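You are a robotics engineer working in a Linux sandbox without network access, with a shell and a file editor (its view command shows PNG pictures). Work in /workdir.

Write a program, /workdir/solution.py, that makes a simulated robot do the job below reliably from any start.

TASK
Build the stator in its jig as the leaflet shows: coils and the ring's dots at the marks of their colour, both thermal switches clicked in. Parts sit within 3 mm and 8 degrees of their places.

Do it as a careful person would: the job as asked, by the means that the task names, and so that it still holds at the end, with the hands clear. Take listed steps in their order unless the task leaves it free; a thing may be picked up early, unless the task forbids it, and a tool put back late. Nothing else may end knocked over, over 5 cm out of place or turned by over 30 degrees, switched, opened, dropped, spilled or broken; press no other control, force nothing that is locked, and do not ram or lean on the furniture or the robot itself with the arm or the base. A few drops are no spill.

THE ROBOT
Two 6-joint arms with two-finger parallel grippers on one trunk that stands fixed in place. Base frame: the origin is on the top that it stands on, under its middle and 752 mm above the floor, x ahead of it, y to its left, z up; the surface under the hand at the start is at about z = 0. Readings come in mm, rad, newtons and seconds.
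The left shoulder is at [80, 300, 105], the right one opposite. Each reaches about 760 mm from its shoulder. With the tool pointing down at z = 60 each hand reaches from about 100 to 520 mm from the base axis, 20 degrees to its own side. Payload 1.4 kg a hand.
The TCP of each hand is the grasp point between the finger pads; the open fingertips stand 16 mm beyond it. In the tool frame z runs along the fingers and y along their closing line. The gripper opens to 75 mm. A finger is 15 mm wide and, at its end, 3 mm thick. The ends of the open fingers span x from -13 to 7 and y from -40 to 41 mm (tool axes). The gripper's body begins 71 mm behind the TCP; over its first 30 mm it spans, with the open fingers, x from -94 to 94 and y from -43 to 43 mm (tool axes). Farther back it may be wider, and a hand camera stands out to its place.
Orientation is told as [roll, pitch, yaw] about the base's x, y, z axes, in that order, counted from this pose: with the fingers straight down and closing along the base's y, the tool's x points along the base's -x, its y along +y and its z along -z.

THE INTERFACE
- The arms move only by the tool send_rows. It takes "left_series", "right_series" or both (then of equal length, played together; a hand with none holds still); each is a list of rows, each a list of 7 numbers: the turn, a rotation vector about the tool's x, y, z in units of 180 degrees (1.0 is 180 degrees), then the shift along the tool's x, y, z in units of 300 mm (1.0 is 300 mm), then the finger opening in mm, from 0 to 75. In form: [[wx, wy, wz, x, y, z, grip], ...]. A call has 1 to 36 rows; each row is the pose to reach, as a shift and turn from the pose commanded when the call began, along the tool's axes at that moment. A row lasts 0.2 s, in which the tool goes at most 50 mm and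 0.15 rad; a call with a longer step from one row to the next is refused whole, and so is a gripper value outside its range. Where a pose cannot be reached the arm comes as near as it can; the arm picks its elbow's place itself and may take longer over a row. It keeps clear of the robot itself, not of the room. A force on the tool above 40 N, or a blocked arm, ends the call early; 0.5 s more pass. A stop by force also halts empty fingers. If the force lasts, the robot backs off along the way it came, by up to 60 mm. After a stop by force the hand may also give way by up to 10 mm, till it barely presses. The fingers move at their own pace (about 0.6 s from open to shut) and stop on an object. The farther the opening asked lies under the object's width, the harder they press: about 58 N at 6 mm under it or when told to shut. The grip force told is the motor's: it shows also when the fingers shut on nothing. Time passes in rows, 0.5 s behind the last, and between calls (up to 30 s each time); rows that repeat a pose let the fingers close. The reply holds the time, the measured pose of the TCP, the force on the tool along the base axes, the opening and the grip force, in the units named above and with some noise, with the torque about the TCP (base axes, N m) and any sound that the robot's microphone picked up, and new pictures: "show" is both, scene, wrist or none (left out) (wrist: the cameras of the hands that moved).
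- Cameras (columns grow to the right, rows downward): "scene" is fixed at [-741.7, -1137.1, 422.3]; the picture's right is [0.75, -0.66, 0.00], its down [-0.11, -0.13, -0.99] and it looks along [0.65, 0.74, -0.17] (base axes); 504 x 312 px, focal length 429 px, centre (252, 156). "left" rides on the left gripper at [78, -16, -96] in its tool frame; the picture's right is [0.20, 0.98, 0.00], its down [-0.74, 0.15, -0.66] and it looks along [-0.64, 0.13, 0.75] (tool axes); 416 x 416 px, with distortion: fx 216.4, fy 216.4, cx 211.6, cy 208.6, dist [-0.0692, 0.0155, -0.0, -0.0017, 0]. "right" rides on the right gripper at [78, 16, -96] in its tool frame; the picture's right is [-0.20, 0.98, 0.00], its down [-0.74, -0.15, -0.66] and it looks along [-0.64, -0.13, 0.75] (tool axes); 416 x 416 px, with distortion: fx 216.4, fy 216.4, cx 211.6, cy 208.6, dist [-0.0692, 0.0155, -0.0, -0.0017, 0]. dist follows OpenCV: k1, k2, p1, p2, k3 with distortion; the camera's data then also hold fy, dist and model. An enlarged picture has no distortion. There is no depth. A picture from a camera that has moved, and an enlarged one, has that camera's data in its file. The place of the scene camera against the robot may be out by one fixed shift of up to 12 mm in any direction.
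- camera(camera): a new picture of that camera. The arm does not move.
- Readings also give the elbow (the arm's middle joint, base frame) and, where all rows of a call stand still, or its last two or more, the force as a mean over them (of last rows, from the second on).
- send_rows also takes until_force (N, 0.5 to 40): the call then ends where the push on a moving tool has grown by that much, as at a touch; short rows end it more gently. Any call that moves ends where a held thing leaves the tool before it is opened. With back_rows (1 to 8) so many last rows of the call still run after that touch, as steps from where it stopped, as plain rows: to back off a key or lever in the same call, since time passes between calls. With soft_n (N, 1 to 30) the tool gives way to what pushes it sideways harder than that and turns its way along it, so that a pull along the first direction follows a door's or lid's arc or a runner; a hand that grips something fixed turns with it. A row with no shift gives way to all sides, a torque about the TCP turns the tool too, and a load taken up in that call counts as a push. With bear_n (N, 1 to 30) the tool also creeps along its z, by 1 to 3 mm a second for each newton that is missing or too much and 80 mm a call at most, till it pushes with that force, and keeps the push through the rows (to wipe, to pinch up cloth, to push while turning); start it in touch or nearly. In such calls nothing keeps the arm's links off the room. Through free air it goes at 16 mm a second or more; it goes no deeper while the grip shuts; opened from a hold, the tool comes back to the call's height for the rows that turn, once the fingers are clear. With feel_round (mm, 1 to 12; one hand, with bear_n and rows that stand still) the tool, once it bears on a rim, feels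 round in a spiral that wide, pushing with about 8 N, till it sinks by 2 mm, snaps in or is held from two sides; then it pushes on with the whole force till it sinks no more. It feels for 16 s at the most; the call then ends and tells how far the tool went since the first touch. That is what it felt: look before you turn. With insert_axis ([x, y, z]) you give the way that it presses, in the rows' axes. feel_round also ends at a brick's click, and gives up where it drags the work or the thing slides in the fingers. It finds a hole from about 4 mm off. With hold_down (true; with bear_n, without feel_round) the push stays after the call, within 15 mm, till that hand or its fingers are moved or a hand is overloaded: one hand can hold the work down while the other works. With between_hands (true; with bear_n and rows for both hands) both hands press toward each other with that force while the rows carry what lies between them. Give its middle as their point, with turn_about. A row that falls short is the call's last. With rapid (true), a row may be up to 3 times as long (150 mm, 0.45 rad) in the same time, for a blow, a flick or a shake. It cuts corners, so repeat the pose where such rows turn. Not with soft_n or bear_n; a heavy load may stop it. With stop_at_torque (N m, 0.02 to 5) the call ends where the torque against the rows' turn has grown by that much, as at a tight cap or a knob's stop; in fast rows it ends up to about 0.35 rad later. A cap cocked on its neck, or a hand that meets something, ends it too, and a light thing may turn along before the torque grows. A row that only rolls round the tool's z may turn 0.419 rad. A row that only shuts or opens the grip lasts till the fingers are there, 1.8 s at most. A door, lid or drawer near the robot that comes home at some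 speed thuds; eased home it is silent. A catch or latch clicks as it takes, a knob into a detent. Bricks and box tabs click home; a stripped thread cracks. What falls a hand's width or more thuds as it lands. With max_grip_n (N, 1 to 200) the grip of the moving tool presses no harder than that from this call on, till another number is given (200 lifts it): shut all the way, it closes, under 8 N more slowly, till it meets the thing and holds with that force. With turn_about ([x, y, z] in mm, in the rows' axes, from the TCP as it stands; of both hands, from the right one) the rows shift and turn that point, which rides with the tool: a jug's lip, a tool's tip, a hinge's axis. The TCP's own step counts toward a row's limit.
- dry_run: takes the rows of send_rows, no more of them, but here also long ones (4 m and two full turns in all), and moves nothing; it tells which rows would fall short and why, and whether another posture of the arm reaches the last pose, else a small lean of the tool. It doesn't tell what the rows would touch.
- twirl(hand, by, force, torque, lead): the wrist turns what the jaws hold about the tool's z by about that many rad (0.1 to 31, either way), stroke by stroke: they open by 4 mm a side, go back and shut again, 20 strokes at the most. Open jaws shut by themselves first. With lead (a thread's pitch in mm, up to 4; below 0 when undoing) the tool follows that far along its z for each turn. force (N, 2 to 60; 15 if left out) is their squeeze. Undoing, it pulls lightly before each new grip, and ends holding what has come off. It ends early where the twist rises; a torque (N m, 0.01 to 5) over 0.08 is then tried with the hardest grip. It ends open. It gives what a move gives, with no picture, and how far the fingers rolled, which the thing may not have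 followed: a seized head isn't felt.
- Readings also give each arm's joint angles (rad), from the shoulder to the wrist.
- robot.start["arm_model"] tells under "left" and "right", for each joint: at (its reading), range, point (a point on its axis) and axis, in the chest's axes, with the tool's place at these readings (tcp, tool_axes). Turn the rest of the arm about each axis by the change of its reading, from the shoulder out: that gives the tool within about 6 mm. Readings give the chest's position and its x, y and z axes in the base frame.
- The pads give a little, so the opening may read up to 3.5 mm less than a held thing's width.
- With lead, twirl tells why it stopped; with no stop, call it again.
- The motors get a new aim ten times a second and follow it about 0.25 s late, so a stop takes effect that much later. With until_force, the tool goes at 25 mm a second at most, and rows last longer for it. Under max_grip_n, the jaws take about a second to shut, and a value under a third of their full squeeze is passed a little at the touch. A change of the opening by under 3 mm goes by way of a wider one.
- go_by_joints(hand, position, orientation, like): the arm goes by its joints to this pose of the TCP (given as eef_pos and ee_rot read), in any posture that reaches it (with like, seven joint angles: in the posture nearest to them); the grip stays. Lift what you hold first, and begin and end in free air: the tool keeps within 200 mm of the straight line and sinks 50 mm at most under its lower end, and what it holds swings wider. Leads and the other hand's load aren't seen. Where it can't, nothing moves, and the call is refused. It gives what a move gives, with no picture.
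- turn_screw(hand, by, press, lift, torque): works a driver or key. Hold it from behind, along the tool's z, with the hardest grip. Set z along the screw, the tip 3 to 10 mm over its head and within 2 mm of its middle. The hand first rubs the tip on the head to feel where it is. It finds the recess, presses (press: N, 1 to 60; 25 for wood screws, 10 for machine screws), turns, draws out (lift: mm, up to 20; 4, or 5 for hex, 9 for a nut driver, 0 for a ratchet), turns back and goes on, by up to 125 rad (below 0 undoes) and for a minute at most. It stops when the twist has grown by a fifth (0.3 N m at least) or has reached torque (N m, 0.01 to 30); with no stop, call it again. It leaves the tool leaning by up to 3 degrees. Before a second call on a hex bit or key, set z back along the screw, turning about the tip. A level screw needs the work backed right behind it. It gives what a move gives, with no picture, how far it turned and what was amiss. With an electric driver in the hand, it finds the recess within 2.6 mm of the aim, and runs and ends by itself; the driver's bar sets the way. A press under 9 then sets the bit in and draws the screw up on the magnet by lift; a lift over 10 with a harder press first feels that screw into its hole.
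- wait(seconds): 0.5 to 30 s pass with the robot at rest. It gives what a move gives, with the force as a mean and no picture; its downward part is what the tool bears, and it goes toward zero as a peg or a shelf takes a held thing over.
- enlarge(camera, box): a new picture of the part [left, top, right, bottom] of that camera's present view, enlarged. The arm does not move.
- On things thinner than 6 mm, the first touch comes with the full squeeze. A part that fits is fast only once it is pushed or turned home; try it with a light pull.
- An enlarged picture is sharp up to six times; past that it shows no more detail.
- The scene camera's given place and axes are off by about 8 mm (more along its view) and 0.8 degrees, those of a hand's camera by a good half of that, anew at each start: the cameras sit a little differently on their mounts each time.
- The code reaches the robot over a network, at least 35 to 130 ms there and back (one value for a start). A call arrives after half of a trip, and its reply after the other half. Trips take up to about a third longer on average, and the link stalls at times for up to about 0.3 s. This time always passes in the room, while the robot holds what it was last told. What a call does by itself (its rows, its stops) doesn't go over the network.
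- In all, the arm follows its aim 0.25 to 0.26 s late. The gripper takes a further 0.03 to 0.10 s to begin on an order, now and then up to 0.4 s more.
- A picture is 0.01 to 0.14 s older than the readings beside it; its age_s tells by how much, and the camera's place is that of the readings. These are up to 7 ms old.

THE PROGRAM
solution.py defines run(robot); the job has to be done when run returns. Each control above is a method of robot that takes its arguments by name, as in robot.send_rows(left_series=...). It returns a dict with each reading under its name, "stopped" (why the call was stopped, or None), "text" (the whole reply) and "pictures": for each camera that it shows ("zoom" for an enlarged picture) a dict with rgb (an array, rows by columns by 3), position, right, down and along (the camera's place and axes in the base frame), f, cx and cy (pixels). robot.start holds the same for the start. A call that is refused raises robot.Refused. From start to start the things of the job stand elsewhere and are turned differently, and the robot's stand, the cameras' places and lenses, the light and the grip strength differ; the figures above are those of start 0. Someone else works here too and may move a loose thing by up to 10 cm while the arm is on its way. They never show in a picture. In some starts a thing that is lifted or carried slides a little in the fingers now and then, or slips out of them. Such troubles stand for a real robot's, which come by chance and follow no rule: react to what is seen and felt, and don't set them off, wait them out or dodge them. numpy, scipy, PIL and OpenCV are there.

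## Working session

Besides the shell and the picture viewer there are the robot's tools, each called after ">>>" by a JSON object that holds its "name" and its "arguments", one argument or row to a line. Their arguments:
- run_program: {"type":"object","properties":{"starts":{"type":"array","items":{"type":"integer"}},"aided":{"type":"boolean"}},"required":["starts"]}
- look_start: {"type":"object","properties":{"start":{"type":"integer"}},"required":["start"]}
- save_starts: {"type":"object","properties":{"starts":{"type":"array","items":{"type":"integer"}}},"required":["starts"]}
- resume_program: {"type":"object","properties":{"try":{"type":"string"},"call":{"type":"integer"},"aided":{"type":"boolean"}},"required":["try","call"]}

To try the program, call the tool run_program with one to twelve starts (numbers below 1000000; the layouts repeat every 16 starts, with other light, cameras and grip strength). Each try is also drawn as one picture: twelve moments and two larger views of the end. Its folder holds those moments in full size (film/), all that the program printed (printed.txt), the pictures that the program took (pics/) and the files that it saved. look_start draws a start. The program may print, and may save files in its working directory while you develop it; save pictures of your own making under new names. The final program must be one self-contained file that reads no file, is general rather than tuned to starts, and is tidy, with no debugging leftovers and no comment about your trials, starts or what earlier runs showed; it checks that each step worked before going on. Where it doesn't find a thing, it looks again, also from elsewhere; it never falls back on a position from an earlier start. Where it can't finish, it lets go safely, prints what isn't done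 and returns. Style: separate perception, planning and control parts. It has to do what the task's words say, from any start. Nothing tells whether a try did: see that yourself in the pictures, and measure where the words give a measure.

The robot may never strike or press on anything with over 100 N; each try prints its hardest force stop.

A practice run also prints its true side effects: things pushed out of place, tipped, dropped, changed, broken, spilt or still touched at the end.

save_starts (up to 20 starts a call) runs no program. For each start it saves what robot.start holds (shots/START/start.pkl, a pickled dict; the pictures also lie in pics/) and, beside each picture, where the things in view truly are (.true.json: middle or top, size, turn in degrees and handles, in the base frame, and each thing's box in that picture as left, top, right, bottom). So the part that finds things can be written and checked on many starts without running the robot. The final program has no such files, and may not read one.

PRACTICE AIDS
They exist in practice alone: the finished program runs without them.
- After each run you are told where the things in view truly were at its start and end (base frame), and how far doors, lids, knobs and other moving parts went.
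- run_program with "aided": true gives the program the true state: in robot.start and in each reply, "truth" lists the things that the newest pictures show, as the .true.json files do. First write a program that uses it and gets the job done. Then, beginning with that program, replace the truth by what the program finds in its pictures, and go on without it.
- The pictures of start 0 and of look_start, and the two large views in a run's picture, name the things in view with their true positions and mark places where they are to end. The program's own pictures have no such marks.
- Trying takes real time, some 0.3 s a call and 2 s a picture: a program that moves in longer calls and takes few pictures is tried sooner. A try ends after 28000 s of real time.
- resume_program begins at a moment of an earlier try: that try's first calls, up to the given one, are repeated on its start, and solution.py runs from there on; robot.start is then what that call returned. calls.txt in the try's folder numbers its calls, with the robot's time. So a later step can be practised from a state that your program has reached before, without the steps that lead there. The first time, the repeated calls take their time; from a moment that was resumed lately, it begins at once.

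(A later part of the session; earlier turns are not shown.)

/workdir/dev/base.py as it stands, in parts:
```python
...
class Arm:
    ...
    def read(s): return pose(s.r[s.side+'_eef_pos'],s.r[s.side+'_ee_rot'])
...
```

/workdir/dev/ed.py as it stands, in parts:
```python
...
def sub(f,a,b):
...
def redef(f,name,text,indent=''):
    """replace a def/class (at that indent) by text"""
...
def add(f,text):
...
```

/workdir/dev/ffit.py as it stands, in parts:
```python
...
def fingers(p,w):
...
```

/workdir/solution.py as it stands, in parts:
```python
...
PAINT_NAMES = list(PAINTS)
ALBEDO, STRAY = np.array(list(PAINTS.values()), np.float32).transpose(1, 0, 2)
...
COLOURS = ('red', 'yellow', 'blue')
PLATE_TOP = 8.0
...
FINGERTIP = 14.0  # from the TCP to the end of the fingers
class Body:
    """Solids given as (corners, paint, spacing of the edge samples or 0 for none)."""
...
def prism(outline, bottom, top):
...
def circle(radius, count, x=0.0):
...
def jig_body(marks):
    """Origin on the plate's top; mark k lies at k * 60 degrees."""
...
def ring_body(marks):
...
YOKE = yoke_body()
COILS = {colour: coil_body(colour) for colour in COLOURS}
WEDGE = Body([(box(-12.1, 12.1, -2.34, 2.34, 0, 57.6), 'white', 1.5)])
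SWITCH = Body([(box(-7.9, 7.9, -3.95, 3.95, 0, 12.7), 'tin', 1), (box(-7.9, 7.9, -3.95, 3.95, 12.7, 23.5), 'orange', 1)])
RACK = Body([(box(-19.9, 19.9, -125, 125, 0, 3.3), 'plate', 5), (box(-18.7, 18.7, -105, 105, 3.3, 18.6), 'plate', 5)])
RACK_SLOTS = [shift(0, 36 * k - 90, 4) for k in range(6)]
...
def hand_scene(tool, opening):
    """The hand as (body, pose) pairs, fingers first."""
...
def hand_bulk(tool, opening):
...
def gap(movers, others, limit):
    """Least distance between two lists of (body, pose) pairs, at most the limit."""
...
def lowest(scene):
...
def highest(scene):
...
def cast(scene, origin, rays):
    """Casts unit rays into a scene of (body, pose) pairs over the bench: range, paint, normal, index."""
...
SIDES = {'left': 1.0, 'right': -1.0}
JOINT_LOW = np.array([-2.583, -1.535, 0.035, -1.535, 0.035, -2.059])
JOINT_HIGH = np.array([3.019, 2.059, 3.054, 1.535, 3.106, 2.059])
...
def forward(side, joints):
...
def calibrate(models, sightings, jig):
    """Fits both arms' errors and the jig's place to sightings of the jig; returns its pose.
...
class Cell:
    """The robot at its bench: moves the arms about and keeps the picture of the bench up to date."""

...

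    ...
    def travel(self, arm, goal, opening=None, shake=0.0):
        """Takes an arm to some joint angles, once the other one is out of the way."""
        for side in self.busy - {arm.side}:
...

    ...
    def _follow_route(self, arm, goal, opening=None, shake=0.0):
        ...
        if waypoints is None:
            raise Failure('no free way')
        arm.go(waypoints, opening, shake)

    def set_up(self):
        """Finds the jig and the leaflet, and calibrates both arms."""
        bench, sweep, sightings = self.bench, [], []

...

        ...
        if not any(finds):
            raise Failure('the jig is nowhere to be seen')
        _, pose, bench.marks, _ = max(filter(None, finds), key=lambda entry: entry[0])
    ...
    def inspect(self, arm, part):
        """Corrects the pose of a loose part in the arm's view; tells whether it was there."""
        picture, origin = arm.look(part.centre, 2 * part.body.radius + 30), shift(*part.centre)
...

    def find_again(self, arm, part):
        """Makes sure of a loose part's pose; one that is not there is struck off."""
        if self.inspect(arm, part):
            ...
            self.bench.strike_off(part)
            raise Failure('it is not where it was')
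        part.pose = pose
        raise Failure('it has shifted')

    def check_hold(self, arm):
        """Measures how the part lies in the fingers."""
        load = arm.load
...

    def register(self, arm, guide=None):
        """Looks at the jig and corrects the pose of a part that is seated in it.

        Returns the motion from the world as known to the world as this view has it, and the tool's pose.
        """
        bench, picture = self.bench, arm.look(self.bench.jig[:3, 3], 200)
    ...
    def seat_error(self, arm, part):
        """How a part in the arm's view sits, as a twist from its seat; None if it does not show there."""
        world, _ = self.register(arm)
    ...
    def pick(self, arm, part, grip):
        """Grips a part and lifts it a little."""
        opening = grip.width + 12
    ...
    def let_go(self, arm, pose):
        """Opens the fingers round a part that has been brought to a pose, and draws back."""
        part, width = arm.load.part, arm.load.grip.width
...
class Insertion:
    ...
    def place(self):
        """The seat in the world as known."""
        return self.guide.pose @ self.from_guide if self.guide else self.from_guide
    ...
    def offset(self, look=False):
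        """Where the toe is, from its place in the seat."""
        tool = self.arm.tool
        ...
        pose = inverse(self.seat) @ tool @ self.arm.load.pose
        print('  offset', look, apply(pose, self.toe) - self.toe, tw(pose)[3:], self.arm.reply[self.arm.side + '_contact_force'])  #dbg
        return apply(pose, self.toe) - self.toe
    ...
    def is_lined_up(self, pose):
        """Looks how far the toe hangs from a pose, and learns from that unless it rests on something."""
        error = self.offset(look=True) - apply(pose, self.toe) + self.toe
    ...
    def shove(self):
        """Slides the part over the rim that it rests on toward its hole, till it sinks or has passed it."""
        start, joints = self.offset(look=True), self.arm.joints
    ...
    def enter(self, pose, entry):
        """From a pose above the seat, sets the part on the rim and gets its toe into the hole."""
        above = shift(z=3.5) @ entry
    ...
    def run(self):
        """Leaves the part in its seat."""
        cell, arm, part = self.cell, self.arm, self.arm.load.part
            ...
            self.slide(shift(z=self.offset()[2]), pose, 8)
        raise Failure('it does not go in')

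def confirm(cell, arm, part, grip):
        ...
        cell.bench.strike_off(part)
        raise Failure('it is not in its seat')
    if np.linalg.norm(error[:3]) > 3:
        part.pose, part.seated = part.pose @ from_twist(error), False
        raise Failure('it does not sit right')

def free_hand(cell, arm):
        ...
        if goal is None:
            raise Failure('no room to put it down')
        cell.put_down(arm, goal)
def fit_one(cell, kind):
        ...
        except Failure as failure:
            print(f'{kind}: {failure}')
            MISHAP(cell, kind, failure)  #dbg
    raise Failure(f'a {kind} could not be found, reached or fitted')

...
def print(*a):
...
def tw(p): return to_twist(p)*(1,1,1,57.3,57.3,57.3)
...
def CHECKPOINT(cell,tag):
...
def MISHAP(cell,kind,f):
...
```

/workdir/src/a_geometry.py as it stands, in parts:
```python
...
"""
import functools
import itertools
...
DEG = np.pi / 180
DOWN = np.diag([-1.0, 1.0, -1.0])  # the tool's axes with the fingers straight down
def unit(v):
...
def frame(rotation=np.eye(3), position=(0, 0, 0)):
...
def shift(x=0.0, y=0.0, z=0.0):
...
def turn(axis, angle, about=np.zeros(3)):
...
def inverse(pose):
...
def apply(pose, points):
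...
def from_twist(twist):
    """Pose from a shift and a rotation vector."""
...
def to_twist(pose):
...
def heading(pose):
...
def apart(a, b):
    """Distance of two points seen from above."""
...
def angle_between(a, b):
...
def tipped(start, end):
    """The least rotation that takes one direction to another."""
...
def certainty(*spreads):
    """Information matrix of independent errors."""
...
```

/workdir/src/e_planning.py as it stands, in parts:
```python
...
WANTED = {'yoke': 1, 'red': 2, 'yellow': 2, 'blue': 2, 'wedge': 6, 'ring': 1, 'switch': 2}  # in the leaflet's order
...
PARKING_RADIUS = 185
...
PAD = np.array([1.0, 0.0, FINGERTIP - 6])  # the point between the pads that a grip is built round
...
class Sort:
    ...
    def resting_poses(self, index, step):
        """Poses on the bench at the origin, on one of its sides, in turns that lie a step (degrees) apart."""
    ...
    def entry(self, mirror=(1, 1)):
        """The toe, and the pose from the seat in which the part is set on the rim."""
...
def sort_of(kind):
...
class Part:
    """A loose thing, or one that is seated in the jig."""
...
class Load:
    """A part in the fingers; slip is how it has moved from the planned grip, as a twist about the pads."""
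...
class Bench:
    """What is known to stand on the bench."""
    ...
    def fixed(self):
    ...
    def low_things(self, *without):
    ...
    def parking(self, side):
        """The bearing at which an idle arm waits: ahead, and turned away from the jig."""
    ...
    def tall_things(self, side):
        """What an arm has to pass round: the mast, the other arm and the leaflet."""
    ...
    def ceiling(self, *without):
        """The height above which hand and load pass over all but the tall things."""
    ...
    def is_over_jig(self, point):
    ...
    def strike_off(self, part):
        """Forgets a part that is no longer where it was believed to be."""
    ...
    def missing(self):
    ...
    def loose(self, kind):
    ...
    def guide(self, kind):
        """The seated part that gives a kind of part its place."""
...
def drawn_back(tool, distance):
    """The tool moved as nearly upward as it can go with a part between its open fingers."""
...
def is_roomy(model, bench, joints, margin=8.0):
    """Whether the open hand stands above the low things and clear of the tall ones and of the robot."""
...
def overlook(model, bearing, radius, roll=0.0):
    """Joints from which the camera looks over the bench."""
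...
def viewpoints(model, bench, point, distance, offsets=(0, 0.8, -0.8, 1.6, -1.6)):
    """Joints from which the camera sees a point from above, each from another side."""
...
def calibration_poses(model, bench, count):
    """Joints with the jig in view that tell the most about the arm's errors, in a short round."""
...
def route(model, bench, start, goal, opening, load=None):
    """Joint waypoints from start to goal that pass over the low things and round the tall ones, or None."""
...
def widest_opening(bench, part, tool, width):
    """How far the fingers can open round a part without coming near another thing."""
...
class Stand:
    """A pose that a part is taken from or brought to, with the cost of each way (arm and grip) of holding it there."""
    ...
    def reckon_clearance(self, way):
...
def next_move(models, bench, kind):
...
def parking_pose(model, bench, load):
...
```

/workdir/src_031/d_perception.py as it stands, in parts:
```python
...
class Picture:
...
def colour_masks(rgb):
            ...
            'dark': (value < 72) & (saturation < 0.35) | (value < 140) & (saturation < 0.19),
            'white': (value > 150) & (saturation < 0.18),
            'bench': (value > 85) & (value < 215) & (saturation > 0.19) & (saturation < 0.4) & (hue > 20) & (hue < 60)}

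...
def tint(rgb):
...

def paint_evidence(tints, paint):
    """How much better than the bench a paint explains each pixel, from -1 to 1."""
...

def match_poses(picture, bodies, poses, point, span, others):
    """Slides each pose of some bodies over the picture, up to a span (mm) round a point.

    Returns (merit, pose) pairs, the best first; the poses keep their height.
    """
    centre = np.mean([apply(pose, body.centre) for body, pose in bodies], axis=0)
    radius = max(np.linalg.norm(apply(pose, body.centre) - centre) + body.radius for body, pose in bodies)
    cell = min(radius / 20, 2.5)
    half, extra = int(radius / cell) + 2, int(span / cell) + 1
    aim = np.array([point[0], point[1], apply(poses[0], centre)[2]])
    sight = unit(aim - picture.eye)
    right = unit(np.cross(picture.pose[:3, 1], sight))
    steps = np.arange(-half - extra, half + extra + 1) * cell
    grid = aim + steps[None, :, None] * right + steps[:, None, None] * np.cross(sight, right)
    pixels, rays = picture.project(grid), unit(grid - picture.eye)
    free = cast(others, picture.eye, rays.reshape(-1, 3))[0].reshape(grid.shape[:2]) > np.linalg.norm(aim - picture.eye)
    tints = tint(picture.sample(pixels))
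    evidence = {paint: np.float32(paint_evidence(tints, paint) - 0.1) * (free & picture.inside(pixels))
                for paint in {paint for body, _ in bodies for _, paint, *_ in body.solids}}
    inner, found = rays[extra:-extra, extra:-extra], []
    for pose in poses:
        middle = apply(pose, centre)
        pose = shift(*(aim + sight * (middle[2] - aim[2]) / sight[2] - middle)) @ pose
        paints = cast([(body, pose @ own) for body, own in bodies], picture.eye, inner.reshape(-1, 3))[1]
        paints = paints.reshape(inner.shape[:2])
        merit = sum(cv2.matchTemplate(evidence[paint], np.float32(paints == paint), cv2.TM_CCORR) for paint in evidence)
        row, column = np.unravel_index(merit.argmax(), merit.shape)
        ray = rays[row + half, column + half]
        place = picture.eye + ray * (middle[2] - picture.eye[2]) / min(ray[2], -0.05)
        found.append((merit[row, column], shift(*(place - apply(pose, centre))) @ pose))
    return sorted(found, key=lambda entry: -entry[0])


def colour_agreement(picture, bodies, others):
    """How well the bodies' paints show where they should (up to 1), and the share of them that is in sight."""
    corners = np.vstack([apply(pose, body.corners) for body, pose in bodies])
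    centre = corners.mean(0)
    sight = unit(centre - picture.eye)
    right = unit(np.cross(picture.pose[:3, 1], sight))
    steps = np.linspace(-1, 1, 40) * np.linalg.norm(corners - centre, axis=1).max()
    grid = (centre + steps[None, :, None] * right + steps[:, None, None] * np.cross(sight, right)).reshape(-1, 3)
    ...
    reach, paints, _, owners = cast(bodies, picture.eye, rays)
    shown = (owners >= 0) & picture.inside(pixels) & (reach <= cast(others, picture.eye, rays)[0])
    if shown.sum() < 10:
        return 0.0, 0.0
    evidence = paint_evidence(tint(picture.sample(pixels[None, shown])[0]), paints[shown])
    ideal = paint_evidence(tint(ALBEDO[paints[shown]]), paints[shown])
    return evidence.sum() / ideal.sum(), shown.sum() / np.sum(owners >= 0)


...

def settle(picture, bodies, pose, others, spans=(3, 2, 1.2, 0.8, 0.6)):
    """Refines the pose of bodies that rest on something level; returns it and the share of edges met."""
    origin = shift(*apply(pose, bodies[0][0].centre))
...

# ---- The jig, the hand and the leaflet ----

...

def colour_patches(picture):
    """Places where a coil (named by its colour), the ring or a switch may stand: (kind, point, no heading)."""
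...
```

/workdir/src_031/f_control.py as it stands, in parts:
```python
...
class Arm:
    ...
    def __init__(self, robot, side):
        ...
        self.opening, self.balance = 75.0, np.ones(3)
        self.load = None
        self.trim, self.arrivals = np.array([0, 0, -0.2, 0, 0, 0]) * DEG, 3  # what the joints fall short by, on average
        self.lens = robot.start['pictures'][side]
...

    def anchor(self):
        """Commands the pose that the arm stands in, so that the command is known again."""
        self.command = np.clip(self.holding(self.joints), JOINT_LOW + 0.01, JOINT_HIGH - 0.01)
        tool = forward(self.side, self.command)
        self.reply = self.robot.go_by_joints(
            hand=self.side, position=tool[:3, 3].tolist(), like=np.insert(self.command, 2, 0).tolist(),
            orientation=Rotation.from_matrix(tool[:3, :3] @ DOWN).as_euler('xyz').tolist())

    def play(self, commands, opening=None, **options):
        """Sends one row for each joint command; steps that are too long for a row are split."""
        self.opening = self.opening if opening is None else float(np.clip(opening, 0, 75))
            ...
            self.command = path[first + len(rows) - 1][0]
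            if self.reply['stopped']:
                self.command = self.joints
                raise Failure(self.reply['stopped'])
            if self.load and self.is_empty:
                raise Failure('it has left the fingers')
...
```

```bash
cd /workdir && cat > /tmp/e3.py <<'EOF'
exec(open('/workdir/dev/ed.py').read())
f='d_perception.py'
sub(f,"""            'white': (value > 150) & (saturation < 0.18),
""","""            'white': (value > 150) & (saturation < 0.18), 'pale': (value > 115) & (saturation < 0.18),
""")
redef(f,'blobs','''
def blobs(picture, mask, height, least, most, known=()):
    """Pixel and place of each patch of a mask whose area (mm^2) lies within the bounds.

    A patch is taken to lie at some height above the bench, or above the known thing that it shows on.
    """
    _, _, stats, centres = cv2.connectedComponentsWithStats(mask.astype(np.uint8))
    found = []
    for count, pixel in zip(stats[1:, cv2.CC_STAT_AREA], centres[1:]):
        if count >= 10:
            sight = picture.rays(pixel)[0]
            ground = max(0.0, picture.eye[2] + cast(known, picture.eye, sight[None])[0][0] * sight[2])
            point = picture.on_level(pixel, max(height, min(ground + height / 2, 100)))[0]
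            if sight[2] < -0.35 and least < count / picture.scale(point) ** 2 * (sight @ picture.pose[:3, 2]) < most:
                found.append((pixel, point))
    return found
''')
redef(f,'paint_evidence','''
def paint_evidence(tints, paint, behind):
    """How much better a paint explains each pixel than the paint that would else show there, from -1 to 1."""
    def likeness(k):
        return np.exp(-np.square((tints - tint(ALBEDO[k])) / STRAY[k]).sum(-1) / 8)
    return likeness(paint) - likeness(behind)
''')
redef(f,'match_poses','''
def match_poses(picture, bodies, poses, point, span, others):
    """Slides each pose of some bodies over the picture, up to a span (mm) round a point.

    Returns (merit, pose) pairs, the best first; the poses keep their height.
    """
    centre = np.mean([apply(pose, body.centre) for body, pose in bodies], axis=0)
    radius = max(np.linalg.norm(apply(pose, body.centre) - centre) + body.radius for body, pose in bodies)
    cell = min(radius / 20, 2.5)
    half, extra = int(radius / cell) + 2, int(span / cell) + 1
    sight = unit(point - picture.eye)
    right = unit(np.cross(picture.pose[:3, 1], sight))
    steps = np.arange(-half - extra, half + extra + 1) * cell
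    grid = point + steps[None, :, None] * right + steps[:, None, None] * np.cross(sight, right)
    pixels, rays = picture.project(grid), unit(grid - picture.eye)
    reach, behind = (found.reshape(grid.shape[:2]) for found in cast(others, picture.eye, rays.reshape(-1, 3))[:2])
    free, tints = (reach > np.linalg.norm(point - picture.eye) - 10) & picture.inside(pixels), tint(picture.sample(pixels))
    evidence = {paint: np.float32(paint_evidence(tints, paint, behind) - 0.1) * free
                for paint in {paint for body, _ in bodies for _, paint, *_ in body.solids}}
    inner, found = rays[extra:-extra, extra:-extra], []
    for pose in poses:
        middle = apply(pose, centre)
        pose = shift(*(point + sight * (middle[2] - point[2]) / sight[2] - middle)) @ pose
        paints = cast([(body, pose @ own) for body, own in bodies], picture.eye, inner.reshape(-1, 3))[1]
        paints = paints.reshape(inner.shape[:2])
        merit = sum(cv2.matchTemplate(evidence[paint], np.float32(paints == paint), cv2.TM_CCORR) for paint in evidence)
        row, column = np.unravel_index(merit.argmax(), merit.shape)
        ray = rays[row + half, column + half]
        place = picture.eye + ray * (middle[2] - picture.eye[2]) / min(ray[2], -0.05)
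        found.append((merit[row, column], shift(*(place - apply(pose, centre))) @ pose))
    return sorted(found, key=lambda entry: -entry[0])


def best_distinct(matches, count, angle=14 * DEG):
    """The first few poses of some matches that differ in their turn."""
    poses = []
    for _, pose in matches:
        if len(poses) < count and all(angle_between(pose, other) > angle for other in poses):
            poses.append(pose)
    return poses
''')
sub(f,"""    shown = (owners >= 0) & picture.inside(pixels) & (reach <= cast(others, picture.eye, rays)[0])
    if shown.sum() < 10:
        return 0.0, 0.0
    evidence = paint_evidence(tint(picture.sample(pixels[None, shown])[0]), paints[shown])
    ideal = paint_evidence(tint(ALBEDO[paints[shown]]), paints[shown])
    return evidence.sum() / ideal.sum(), shown.sum() / np.sum(owners >= 0)
""","""    beyond, behind, _, _ = cast(others, picture.eye, rays)
    shown = (owners >= 0) & picture.inside(pixels) & (reach <= beyond)
    if shown.sum() < 10:
        return 0.0, 0.0
    evidence = paint_evidence(tint(picture.sample(pixels[None, shown])[0]), paints[shown], behind[shown])
    ideal = paint_evidence(tint(ALBEDO[paints[shown]]), paints[shown], behind[shown])
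    return evidence.sum() / max(ideal.sum(), 0.2 * shown.sum()), shown.sum() / np.sum(owners >= 0)
""")
redef(f,'locate','')
redef(f,'settle','''
ON_THE_LEVEL, ANYHOW = certainty(10, 10, 2.5, .007, .007, .3), certainty(10, 10, 10, .25, .25, .25)


def settle(pictures, bodies, pose, others, prior, spans=(3, 2, 1.2, 0.8, 0.6)):
    """Refines the pose of some bodies; returns it and how sure it is (0 to 1), by their edges and their colours."""
    origin = shift(*apply(pose, bodies[0][0].centre))
    movers = [(body, inverse(origin) @ pose @ own) for body, own in bodies]
    motion, _, share = fit_edges([(picture, origin, movers, picture.hand + others) for picture in pictures], prior, spans)
    pose = origin @ motion @ inverse(origin) @ pose
    placed = [(body, pose @ own) for body, own in bodies]
    agreement, shown = np.array([colour_agreement(picture, placed, picture.hand + others) for picture in pictures]).T
    return pose, share * np.clip(agreement @ shown / (shown.sum() + 1e-6) / 0.55, 0, 1) * min(1, shown.max() / 0.5)


def locate(picture, bodies, poses, point, span, others):
    """The pose, among some on the bench, in which bodies show near a point, and how sure that is."""
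    matches = match_poses(picture, bodies, poses, point, span, picture.hand + others)
    return max((settle([picture], bodies, pose, others, ON_THE_LEVEL) for pose in best_distinct(matches, 4)), key=lambda entry: entry[1])


def locate_anyhow(pictures, body, resting_poses, most_tilt, point, others):
    """The pose of a body that may lie or lean in any way near a point, from two pictures, and how sure that is."""
    def tumbled(picture):
        turns = Rotation.random(1200, random_state=0).as_matrix()
        poses = [frame(rotation, point - rotation @ body.centre) for rotation in turns if rotation[2, 2] >= np.cos(most_tilt)]
        for spread, count in ((9 * DEG, 12), (4 * DEG, 8)):
            poses = best_distinct(match_poses(picture, bodies, poses, point, 40, picture.hand + others), count, 2 * spread)
            poses += [pose @ turn(unit(error), np.linalg.norm(error), body.centre) for pose in poses for error in errors * spread]
        return poses

    def refined(pose, first, second):
        pose, sureness = settle([first], bodies, pose, others, ANYHOW)
        if sureness < 0.25:
            return pose, 0.0
        origin = shift(*apply(pose, body.centre))
        depths = np.c_[np.outer(np.arange(-25, 25, 0.7), unit(origin[:3, 3] - first.eye)), np.zeros((72, 3))]
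        view = second, origin, [(body, inverse(origin) @ pose)], second.hand + others
        motion, _ = search_edges(view, depths, certainty(8, 8, 8, .03, .03, .03))
        pose, sureness = settle(pictures, bodies, origin @ motion @ inverse(origin) @ pose, others, ANYHOW, (2, 1.2, 0.8, 0.6))
        return pose, sureness * (-3 < gap([(body, pose)], others, lowest([(body, pose)])) < 4)

    bodies, errors = [(body, np.eye(4))], np.random.default_rng(0).normal(size=(20, 3))
    pose, sureness = None, 0.0
    for poses_for in (lambda picture: resting_poses, tumbled):
        for first, second in itertools.permutations(pictures):
            matches = match_poses(first, bodies, poses_for(first), point, 40, first.hand + others)
            results = [refined(start, first, second) for start in best_distinct(matches, 5)]
            pose, sureness = max([(pose, sureness)] + results, key=lambda entry: entry[1])
        if sureness > 0.7:
            break
    if sureness:
        down = max((-rest[2, :3] for rest in resting_poses), key=lambda down: -pose[2, :3] @ down)
        if -pose[2, :3] @ down > np.cos(5 * DEG):
            level = pose @ shift(*body.centre) @ frame(tipped(down, -pose[2, :3])) @ shift(*-body.centre)
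            pose, sureness = max((pose, sureness - 0.06), settle(pictures, bodies, level, others, ON_THE_LEVEL), key=lambda entry: entry[1])
    return pose, sureness
''')
redef(f,'colour_patches','''
def colour_patches(picture, known):
    """Places where a colour shows that the known things do not explain: (kind of part, point, no heading)."""
    masks = colour_masks(picture.rgb)
    masks['green'] = cv2.morphologyEx(np.uint8(masks['green']), cv2.MORPH_CLOSE, np.ones((3, 3))) > 0
    coarse = np.stack(np.meshgrid(*(np.arange(0.5, size, 2) for size in picture.size)), -1)
    paints = cast(known, picture.eye, picture.rays(coarse))[1].reshape(coarse.shape[:2])
    signs = [('ring', 'green', ['green'], 14, 500, 6000), ('switch', 'orange', ['orange', 'copper', 'red', 'yellow', 'brass'], 12, 35, 450),
             ('wedge', 'pale', ['white', 'steel', 'finger'], 12, 60, 2200)]
    found = []
    for kind, mask, alike, *bounds in signs + [(colour, colour, [colour], 30, 90, 2000) for colour in COLOURS]:
        explained = cv2.dilate(np.uint8(np.isin(paints, [PAINT_NAMES.index(name) for name in alike])), np.ones((3, 3)))
        mask = masks[mask] & (cv2.resize(explained, tuple(picture.size), interpolation=cv2.INTER_NEAREST) == 0)
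        found += [(kind, point, None) for _, point in blobs(picture, mask, *bounds, known)]
    return found


def is_vacant(picture, point, radius, others):
    """Whether nothing but bench shows round a point."""
    spots = point * (1, 1, 0) + np.vstack([prism(circle(share * radius, 24), 0, 0)[:24] for share in (0.2, 0.4, 0.6, 0.8, 1)])
    pixels = picture.project(spots)
    shown = picture.inside(pixels) & (cast(others, picture.eye, unit(spots - picture.eye))[3] < 0)
    strange = (abs(tint(picture.sample(pixels[None])[0]) - tint(ALBEDO[0])) > (0.12, 0.12, 0.75)).any(1)
    return np.sum(strange & shown) <= 8 + 0.1 * shown.sum()
''')
f='f_control.py'
sub(f,"""        self.load = None
        self.trim""","""        self.load, self.snaps = None, 0
        self.trim""")
redef(f,'anchor','''
    def anchor(self):
        """Commands the pose that the arm stands in, so that the command is known again."""
        self.command = np.clip(self.holding(self.joints), JOINT_LOW + 0.01, JOINT_HIGH - 0.01)
        tool = forward(self.side, self.command)
        with contextlib.suppress(self.robot.Refused):
            self.reply = self.robot.go_by_joints(
                hand=self.side, position=tool[:3, 3].tolist(), like=np.insert(self.command, 2, 0).tolist(),
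                orientation=Rotation.from_matrix(tool[:3, :3] @ DOWN).as_euler('xyz').tolist())
''','    ')
sub('a_geometry.py',"import functools","import contextlib\nimport functools")
sub(f,"""            if self.reply['stopped']:
                self.command = self.joints
                raise Failure(self.reply['stopped'])
""","""            self.snaps += 'snap' in str(self.reply.get('heard'))
            trouble = self.reply['stopped'] or ('out of reach' in self.reply['text'] and 'the arm fell short')
            if trouble:
                self.anchor()
                raise Failure(trouble)
""")
redef(f,'rise','''
    def draw_back(self, distance):
        """Takes the open fingers off a part, with care over the first stretch."""
        start = self.tool
        self.slide(start, drawn_back(start, 12), 4)
        self.go([self.joints_for(drawn_back(start, step)) for step in np.linspace(18, distance, 3)])
''','    ')
EOF
python3 /tmp/e3.py; cat > src/g_job.py <<'EOF'
# ======================================================================================
# The job
# ======================================================================================

SLIPS = twist_grid(np.arange(-7, 7.1), 0, np.arange(-5, 10.1), 0, np.arange(-15, 15.1, 1.5) * DEG, 0)
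NUDGES = twist_grid(np.arange(-6, 6.1), np.arange(-6, 6.1), 0, 0, 0, np.arange(-6, 6.1, 2) * DEG)
PRESS = (.3, .6, 1, 1, 1, 1, 1, 1, 1)  # the share of the full push, row by row


class Cell:
    """The robot at its bench: moves the arms about and keeps the picture of the bench up to date."""

    def __init__(self, robot):
        self.arms = {side: Arm(robot, side) for side in SIDES}
        self.bench = Bench()
        self.busy = set(SIDES)  # the arms that are not parked

    @property
    def models(self):
        return {side: arm.model for side, arm in self.arms.items()}

    @property
    def arms_in_turn(self):
        return sorted(self.arms.values(), key=lambda arm: arm.side not in self.busy)

    def body_of(self, kind):
        return {'yoke': YOKE, 'wedge': WEDGE, 'switch': SWITCH, 'ring': ring_body(self.bench.marks), **COILS}[kind]

    # ---- Getting about ----

    def travel(self, arm, goal, opening=None, shake=0.0):
        """Takes an arm to some joint angles, once the other one is out of the way."""
        for side in self.busy - {arm.side}:
            self.park(self.arms[side])
        self.busy.add(arm.side)
        self._follow_route(arm, goal, opening, shake)

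    def park(self, arm):
        self._follow_route(arm, overlook(arm.model, self.bench.parking(arm.side), PARKING_RADIUS))
        self.busy.discard(arm.side)

    def _follow_route(self, arm, goal, opening=None, shake=0.0):
        waypoints = route(arm.model, self.bench, arm.joints, goal, max(opening or 0, arm.width), arm.load)
        if waypoints is None:
            raise Failure('no free way')
        if opening is not None and opening > arm.width + 3 and lowest(hand_scene(arm.tool, 0)) < self.bench.ceiling() - 8:
            arm.go(waypoints[:3])
            waypoints = waypoints[2:] or waypoints[-1:]
        arm.go(waypoints, opening, shake)

    def visit(self, arm, stations):
        """Takes the open hand to each of some joint angles that it can get to, and yields there."""
        for joints in stations:
            try:
                self.travel(arm, joints, 75)
            except Failure as failure:
                print(' visit', failure)  #dbg
                continue
            yield

    # ---- Finding things ----

    def set_up(self):
        """Finds the jig and the leaflet, and calibrates both arms."""
        bench, sweep, sightings = self.bench, [], []

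        def repose():
            for arm, picture in sweep:
                arm.pose_picture(picture)
            return [picture for _, picture in sweep]

        def sight(arm, picture):
            found = find_jig(picture, (bench.jig, bench.marks))
            if found:
                sightings.append((arm.side, picture.joints, picture.lead, inverse(picture.pose) @ found[1], found[3]))
                bench.jig = calibrate(self.models, sightings, bench.jig)

        for arm in self.arms.values():
            pictures = []
            for bearing, opening in ((-5, 75), (-50, 40), (-32, 75), (-15, 20), (20, 60)):
                arm.go([overlook(arm.model, SIDES[arm.side] * bearing * DEG, 170)], opening)
                pictures.append(arm.look())
            arm.balance = white_balance([picture.data for picture in pictures])
            for picture in pictures:
                picture.rgb *= arm.balance
            arm.model.mount = fit_mount(pictures, arm.model.mount)
            sweep += [(arm, picture) for picture in pictures]
        bench.leaflet = find_leaflet(repose())
        finds = [find_jig(picture) for picture in repose()]
        for radius, arm, bearing in itertools.product((300, 400), self.arms.values(), (-50, -25, 0)):
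            joints = overlook(arm.model, SIDES[arm.side] * bearing * DEG, radius)
            for _ in self.visit(arm, [joints] * (not any(finds) and is_roomy(arm.model, bench, joints, 25))):
                sweep.append((arm, arm.look()))
                finds.append(find_jig(sweep[-1][1]))
        if not any(finds):
            raise Failure('the jig is nowhere to be seen')
        _, pose, bench.marks, _ = max(filter(None, finds), key=lambda entry: entry[0])
        bench.jig, self.busy = shift(pose[0, 3], pose[1, 3], PLATE_TOP) @ turn(Z, heading(pose)), set(SIDES)
        for arm, picture in sweep:
            repose()
            sight(arm, picture)
        bench.leaflet = find_leaflet(repose())
        for arm in self.arms.values():
            for _ in self.visit(arm, calibration_poses(arm.model, bench, 10)):
                sight(arm, arm.look(bench.jig[:3, 3], 230))
        bench.leaflet = find_leaflet(repose())
        print('jig', bench.jig[:3, 3], heading(bench.jig) / DEG, ''.join(s[0][0] for s in sightings), bench.leaflet and bench.leaflet[1][:3, 3])  #dbg

    def clues(self, arm):
        """What the arm's view hints at and is not known: (kind, point, heading or None)."""
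        bench, picture = self.bench, arm.look()
        known = bench.low_things() + bench.tall_things(arm.side) + picture.hand
        return colour_patches(picture, known) + [clue for clue in dark_outlines(picture, picture.hand)
                                                 if cast(known, picture.eye, unit(clue[1] - picture.eye)[None])[3][0] < 0]

    def identify(self, arm, kind, point, angle):
        """Looks for a kind of thing that stands near a point: its pose, and how sure that is."""
        if kind == 'rack':
            bodies, size = [(RACK, np.eye(4))] + [(WEDGE, slot) for slot in RACK_SLOTS], 340
            poses, span = [turn(Z, angle + k * 2.5 * DEG) for k in range(-3, 4)], 45
        else:
            bodies, size = [(self.body_of(kind), np.eye(4))], 2 * self.body_of(kind).radius + 50
            poses, span = sort_of(kind).resting_poses(0, 7.5 if kind == 'yoke' else 12), 27
        pose, sureness = locate(arm.look(point, size), bodies, poses, point, span, self.bench.low_things())
        print(kind, point, pose[:3, 3], round(heading(pose) / DEG), round(sureness, 2))  #dbg
        return pose, sureness

    def take_stock(self, arm):
        """Notes the rack and the standing parts that show in the arm's view; goes nearer to what is doubtful."""
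        bench, clues, doubts = self.bench, self.clues(arm), []
        eye, count = (arm.tool @ arm.model.mount)[:3, 3], len(bench.parts)

        def is_news(kind, point):
            fresh = [(part.body, part.pose) for part in bench.parts[count:]]
            return ((bench.rack is None if kind == 'rack' else kind in bench.missing() - {'wedge'})
                    and cast(fresh, eye, unit(point - eye)[None])[3][0] < 0
                    and all(apart(point, part.centre) > 25 for part in bench.parts) and apart(point, bench.jig[:3, 3]) > 90)

        def note(kind, pose):
            if kind == 'rack':
                bench.rack = RACK, pose
                bench.parts += [Part('wedge', WEDGE, pose @ slot) for slot in RACK_SLOTS]
            else:
                bench.parts.append(Part(kind, self.body_of(kind), pose))

        for kind, point, angle in clues:
            if is_news(kind, point):
                pose, sureness = self.identify(arm, kind, point, angle)
                if sureness > (0.85 if kind == 'rack' else 0.55):
                    note(kind, pose)
                elif sureness > 0.25:
                    doubts.append((kind, point, pose, sureness))
        for kind, point, pose, sureness in doubts:
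            if is_news(kind, point):
                place = np.r_[pose[:2, 3], point[2]]
                for _ in self.visit(arm, itertools.islice(viewpoints(arm.model, bench, place, 300 if kind == 'rack' else 220), 1)):
                    pose, sureness = self.identify(arm, kind, place, heading(pose))
                if sureness > 0.47:
                    note(kind, pose)

    def rounds(self, is_needed):
        """Takes the arms over the bench, first near and then far, for as long as that is needed; yields each at each station."""
        for stations in ([(-5, 170), (35, 170), (35, 330), (0, 330), (-35, 330), (-45, 170), (-80, 170)],
                         [(75, 170), (120, 160), (-120, 160), (-160, 160), (-65, 300), (-20, 430), (15, 430)]):
            for arm in self.arms_in_turn:
                for bearing, radius in stations:
                    joints = overlook(arm.model, SIDES[arm.side] * bearing * DEG, radius)
                    if (is_needed() and is_roomy(arm.model, self.bench, joints)
                            and apart(arm.model.tool(joints)[:3, 3], self.bench.jig[:3, 3]) < 540):
                        yield from (arm for _ in self.visit(arm, [joints]))

    def survey(self):
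        for arm in self.rounds(self.bench.missing):
            self.take_stock(arm)

    def examine(self, arm, kind, point):
        """Looks from two sides for a part that may lie anyhow near a point, or have fallen into a seat; notes it."""
        bench, body, sort = self.bench, self.body_of(kind), sort_of(kind)
        for arm in sorted(self.arms.values(), key=lambda other: other is not arm):
            stations = list(itertools.islice(viewpoints(arm.model, bench, point, 210, (0.9, -0.9, 0, 1.6, -1.6)), 2))
            if len(stations) == 2:
                break
        pictures = [arm.look(point, 2 * body.radius + 90) for _ in self.visit(arm, stations)]
        if len(pictures) < 2:
            return
        seats = [seat for seat in bench.seats(kind) if apart(seat[:3, 3], point) < 40]
        resting = [pose for index in range(len(sort.rests)) for pose in sort.resting_poses(index, 12)]
        most_tilt = np.pi if len(sort.rests) > 1 else 55 * DEG
        pose, sureness = max([locate_anyhow(pictures, body, resting, most_tilt, point, bench.low_things())]
                             + [locate_over_seat(pictures, body, seat, sort.rim + 2, bench.low_things()) for seat in seats],
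                             key=lambda entry: entry[1])
        print(' examine', kind, point, sureness, pose is not None and (apply(pose, body.centre), pose[2, :3], heading(pose) / DEG), arm.robot.n)  #dbg
        if sureness > 0.45:
            part = Part(kind, body, pose)
            for seat in seats:
                error = to_twist(inverse(seat) @ pose)
                if np.hypot(*error[:2]) < 2.5 and error[2] < sort.rim - 3 and np.linalg.norm(error[3:]) < 6 * DEG:
                    part.pose, part.seated = seat, True
            bench.parts.append(part)

    def search(self, kind):
        """Looks for the parts that have gone astray, first round the point where the last one was."""
        bench, examined = self.bench, []
        spot = bench.losses[-1][1] if bench.losses else bench.jig[:3, 3]

        def wanted():
            return bench.missing() & {kind, *(lost for lost, _ in bench.losses)}

        def follow_clues(arm):
            clues = sorted(self.clues(arm), key=lambda clue: apart(clue[1], spot))
            for lost, point, _ in [clue for clue in clues if clue[0] in wanted()][:4]:
                is_known = any(part.kind == lost and np.linalg.norm(point - part.centre) < part.body.radius for part in bench.parts[count:])
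                if lost in wanted() and not is_known and all(lost != other or apart(point, place) > 20 for other, place in examined):
                    examined.append((lost, point))
                    self.examine(arm, lost, point)

        count, checked = len(bench.parts), set()
        for arm in self.arms_in_turn:
            stations = itertools.islice(viewpoints(arm.model, bench, spot * (1, 1, 0), 290), 3)
            for _ in self.visit(arm, (joints for joints in stations if wanted())):
                for part in [part for part in bench.parts[:count] if not part.seated and apart(part.centre, spot) < 120]:
                    if part not in checked and self.is_in_view(arm, part):
                        checked.add(part)
                        if not self.inspect(arm, part):
                            bench.strike_off(part)
                            count -= 1
                follow_clues(arm)
                if kind in wanted() and bench.is_over_jig(spot) and None not in checked:
                    checked.add(None)
                    self.examine(arm, kind, min([spot] + [apply(seat, self.body_of(kind).centre) for seat in bench.seats(kind)],
                                                key=lambda point: apart(point, spot) + 60 * (point is spot)))
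        for arm in self.rounds(wanted):
            follow_clues(arm)
        bench.losses = [loss for loss in bench.losses if loss[0] in bench.missing()]
        if kind in bench.missing():
            raise Failure('it is nowhere to be seen')

    # ---- Measuring ----

    def is_in_view(self, arm, part):
        tool = arm.tool
        lens = Picture(arm.lens, tool @ arm.model.mount, 1)
        return colour_agreement(lens, [(part.body, part.pose)], hand_scene(tool, arm.width) + self.bench.low_things(part))[1] > 0.65

    def inspect(self, arm, part):
        """Corrects the pose of a loose part in the arm's view; tells whether it was there."""
        picture, origin = arm.look(part.centre, 2 * part.body.radius + 30), shift(*part.centre)
        view = picture, origin, [(part.body, inverse(origin) @ part.pose)], picture.hand + self.bench.low_things(part)
        motion, share = search_edges(view, NUDGES, certainty(2.5, 2.5, 1.2, .007, .007, .04))
        print(' inspect', round(share, 2), tw(motion))  #dbg
        if share > 0.52:
            part.pose = origin @ motion @ inverse(origin) @ part.pose
        return share > 0.52

    def find_again(self, arm, part):
        """Makes sure of a loose part's pose; one that is not there is struck off."""
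        if self.inspect(arm, part):
            return
        picture = arm.look(part.centre, 2 * part.body.radius + 50)
        poses = [turn(Z, angle * DEG) @ part.pose for angle in range(0, 360, 12)]
        pose, sureness = locate(picture, [(part.body, np.eye(4))], poses, part.centre, 17, self.bench.low_things(part))
        print(' again', round(sureness, 2), tw(inverse(part.pose) @ pose))  #dbg
        if sureness < 0.55:
            self.bench.strike_off(part)
            raise Failure('it is not where it was')
        part.pose = pose
        raise Failure('it has shifted')

    def check_hold(self, arm):
        """Measures how the part lies in the fingers."""
        load = arm.load
        load.slip = load.slip * (1, 0, 1, 0, 1, 0)
        picture = arm.look(apply(arm.tool @ load.pose, load.part.body.centre), 2 * load.part.body.radius + 25)
        view = (picture, picture.tool @ shift(*PAD), [(load.part.body, shift(*-PAD) @ load.pose)],
                picture.hand + self.bench.low_things(load.part))
        motion, share = search_edges(view, SLIPS, certainty(1.5, 0.4, 1, .008, .03, .008))
        if share > 0.45:
            load.slip = to_twist(motion @ from_twist(load.slip))
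        print(' hold', round(share, 2), tw(from_twist(load.slip)), 'width', arm.width)  #dbg

    def register(self, arm, guide=None):
        """Looks at the jig and corrects the pose of a part that is seated in it.

        Returns the motion from the world as known to the world as this view has it, and the tool's pose.
        """
        bench, picture = self.bench, arm.look(self.bench.jig[:3, 3], 200)
        held = arm.load and arm.load.part
        others = picture.hand + ([(held.body, picture.tool @ arm.load.pose)] if held else [])
        seated = [part for part in bench.parts if part.seated]
        view = picture, bench.jig, [(jig_body(bench.marks), np.eye(4))], others + [(part.body, part.pose) for part in seated]
        motion, _, share = fit_edges([view], certainty(2, 2, 1, .003, .003, .01), (3, 1.5, 0.8, 0.6))
        world = bench.jig @ motion @ inverse(bench.jig)
        print('   world', round(share, 2), tw(motion))  #dbg
        if guide:
            others += [(body, world @ pose) for body, pose in bench.fixed() + [(part.body, part.pose) for part in seated if part is not guide]]
            view = picture, world @ guide.pose, [(guide.body, np.eye(4))], others
            motion, _, share = fit_edges([view], certainty(1, 1, .2, 1e-4, 1e-4, .02), (1.5, 0.8, 0.6))
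            print('   guide', round(share, 2), tw(motion))  #dbg
            if share > 0.4:
                guide.pose = guide.pose @ shift(motion[0, 3], motion[1, 3]) @ turn(Z, heading(motion))
            elif share:
                guide.confirmed = False
        return world, picture.tool

    def seat_error(self, arm, part):
        """How a part in the arm's view sits, as a twist from its seat; None if it does not show there."""
        world, _ = self.register(arm)
        others = [(body, world @ pose) for body, pose in self.bench.low_things(part)]
        picture = arm.look(part.centre + 8 * Z, 2 * part.body.radius + 40)
        lifts = twist_grid(0, 0, np.arange(-1, min(part.sort.rim + 6, 36), 0.5), 0, 0, 0)
        motion, share = search_edges((picture, world @ part.pose, [(part.body, np.eye(4))], picture.hand + others), lifts,
                                     certainty(.5, .5, 3, .01, .01, .02))
        print(' seated', round(share, 2), tw(motion), np.array(colour_agreement(picture, [(part.body, world @ part.pose @ motion)], picture.hand + others)))  #dbg
        return to_twist(motion) if share > 0.45 else None

    # ---- Handling ----

    def pick(self, arm, part, grip):
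        """Grips a part and lifts it a little."""
        def tool_at(distance):
            return drawn_back(part.pose @ grip.tool, distance)

        opening = grip.width + 11
        above = max(8, highest([(part.body, part.pose)]) + 10 - lowest(hand_scene(tool_at(0), opening)[:2]))
        self.travel(arm, arm.joints_for(tool_at(above + 10)), opening)
        self.find_again(arm, part)
        arm.go([arm.joints_for(tool_at(above))], shake=2)
        self.find_again(arm, part)
        arm.slide(tool_at(above), tool_at(0), 5)
        aim = np.zeros(3)
        for tries_left in (2, 1, 0):
            self.inspect(arm, part)
            slip = to_twist(inverse(arm.tool @ shift(*PAD)) @ tool_at(0) @ shift(*PAD))
            print(' at grip', tw(from_twist(slip)))  #dbg
            if (abs(slip[:3]) < (3, 2.5, 2.2)).all() or not tries_left:
                break
            aim += 0.6 * slip[:3]
            arm.go([arm.joints_for(tool_at(0) @ shift(*aim))], shake=1.3)
        if grip.is_sideways and lowest(hand_scene(tool_at(0), opening)) < lowest([(part.body, part.pose)]) + 2 and part.pose[2, 2] < 0.5:
            arm.bear(arm.joints_for(tool_at(0) @ shift(*aim)), FINGERTIP * Z, [-force * Z for force in (1, 2, 2, 2, 2)], 0.5)
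            slip = to_twist(inverse(arm.tool @ shift(*PAD)) @ tool_at(0) @ shift(*PAD))
            print(' touched', tw(from_twist(slip)))  #dbg
        arm.set_fingers(0)
        if arm.is_empty or abs(arm.width - grip.width) > 3.5:
            print(' width', arm.width)  #dbg
            arm.set_fingers(opening)
            arm.draw_back(30)
            raise Failure('no grip')
        start, arm.load = arm.tool, Load(part, grip, slip)
        part.seated = part.confirmed = False
        arm.go([arm.joints_for(shift(z=z) @ start) for z in (0, 0, 5, 10, 15, 20, 30)])
        self.check_hold(arm)

    def let_go(self, arm, pose):
        """Opens the fingers round a part that has been brought to a pose, and draws back."""
        part, width = arm.load.part, arm.load.grip.width
        part.pose, part.tolls, arm.load = pose, {}, None
        arm.play([arm.joints] * 2)
        arm.set_fingers(widest_opening(self.bench, part, arm.tool, width))
        arm.draw_back(30)

    def put_down(self, arm, goal):
        """Sets the part in the fingers on the bench."""
        def tool_at(lift):
            return shift(z=lift) @ pose @ inverse(load.pose)

        load, pose, centre = arm.load, goal, apply(goal, arm.load.part.body.centre)
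        self.travel(arm, arm.joints_for(tool_at(65)))
        picture = arm.look()
        if not is_vacant(picture, centre, load.part.body.radius, picture.hand + [(load.part.body, picture.tool @ load.pose)]):
            self.bench.clutter.append((Body([(prism(circle(25, 8), 0, 60), 'bench', 0)]), shift(*centre[:2])))
            raise Failure('the place is taken')
        arm.go([arm.joints_for(tool_at(z)) for z in (45, 22)], shake=1.6)
        self.check_hold(arm)
        pose = eased(goal, load)
        foot = apply(load.pose @ inverse(pose), centre * (1, 1, 0))
        arm.slide(tool_at(22), tool_at(1), 5, foot)
        arm.bear(arm.joints_for(tool_at(0), foot), foot, [-force * Z for force in (0, 1, 2, 3, 3, 3, 3)], 0.5)
        print(' down', tw(inverse(goal) @ arm.tool @ load.pose))  #dbg
        self.let_go(arm, goal)

    def tamp(self, part, proud):
        """Presses on a seated part, which stands so many mm proud, with shut fingers; returns the arm."""
        side, grip = pressing_way(self.models, self.bench, part)
        arm, tool = self.arms[side], part.pose @ grip.tool
        tool = shift(z=min(highest([(part.body, part.pose)]), apply(tool, PAD)[2] + 9) - lowest(hand_scene(tool, 0)[:2])) @ tool
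        self.travel(arm, arm.joints_for(shift(z=proud + 15) @ tool), 0, 1.6)
        world, snaps = self.register(arm)[0], arm.snaps
        arm.slide(shift(z=proud + 15) @ world @ tool, shift(z=1) @ world @ tool, 4)
        arm.bear(arm.joints_for(world @ tool), FINGERTIP * Z, [-1.3 * part.sort.push * share * Z for share in PRESS], 0.5)
        part.clicked |= arm.snaps > snaps
        arm.go([arm.joints_for(shift(z=z) @ tool) for z in (0, 5, 12, 22, proud + 22)])
        arm.set_fingers(40)
        return arm


class Insertion:
    """Threads the part that an arm holds into a seat, down to a height above it at which it is let go."""

    def __init__(self, cell, arm, seat, release_height):
        self.cell, self.arm, self.part, self.sort = cell, arm, arm.load.part, arm.load.part.sort
        self.guide = cell.bench.guide(self.part.kind)
        self.from_guide = inverse(self.guide.pose) @ seat if self.guide else seat
        self.seat, self.release_height, self.toe = seat, release_height, np.zeros(3)
        self.aim, self.sightings = np.zeros(3), (1.2 / (0.3 + 0.25 * self.sort.weight)) ** 2

    @property
    def place(self):
        """The seat in the world as known."""
        return self.guide.pose @ self.from_guide if self.guide else self.from_guide

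    def tool_at(self, pose):
        return self.seat @ shift(*self.aim) @ pose @ inverse(self.arm.load.pose)

    def joints_at(self, pose):
        return self.arm.joints_for(self.tool_at(pose), apply(self.arm.load.pose, self.toe))

    def slide(self, start, goal, pace):
        self.arm.slide(self.tool_at(start), self.tool_at(goal), pace, apply(self.arm.load.pose, self.toe))

    def offset(self, look=False):
        """Where the toe is, from its place in the seat."""
        tool = self.arm.tool
        if look:
            world, tool = self.cell.register(self.arm, self.guide)
            self.seat = world @ self.place
        pose = inverse(self.seat) @ tool @ self.arm.load.pose
        print('  offset', look, apply(pose, self.toe) - self.toe, tw(pose)[3:], self.arm.reply[self.arm.side + '_contact_force'])  #dbg
        return apply(pose, self.toe) - self.toe

    def bear(self, joints, forces, dither=0.0):
        self.arm.bear(joints, apply(self.arm.load.pose, self.toe), np.array(forces) @ self.seat[:3, :3].T, dither)

    def is_lined_up(self, pose):
        """Looks how far the toe hangs from a pose, and learns from that unless it rests on something."""
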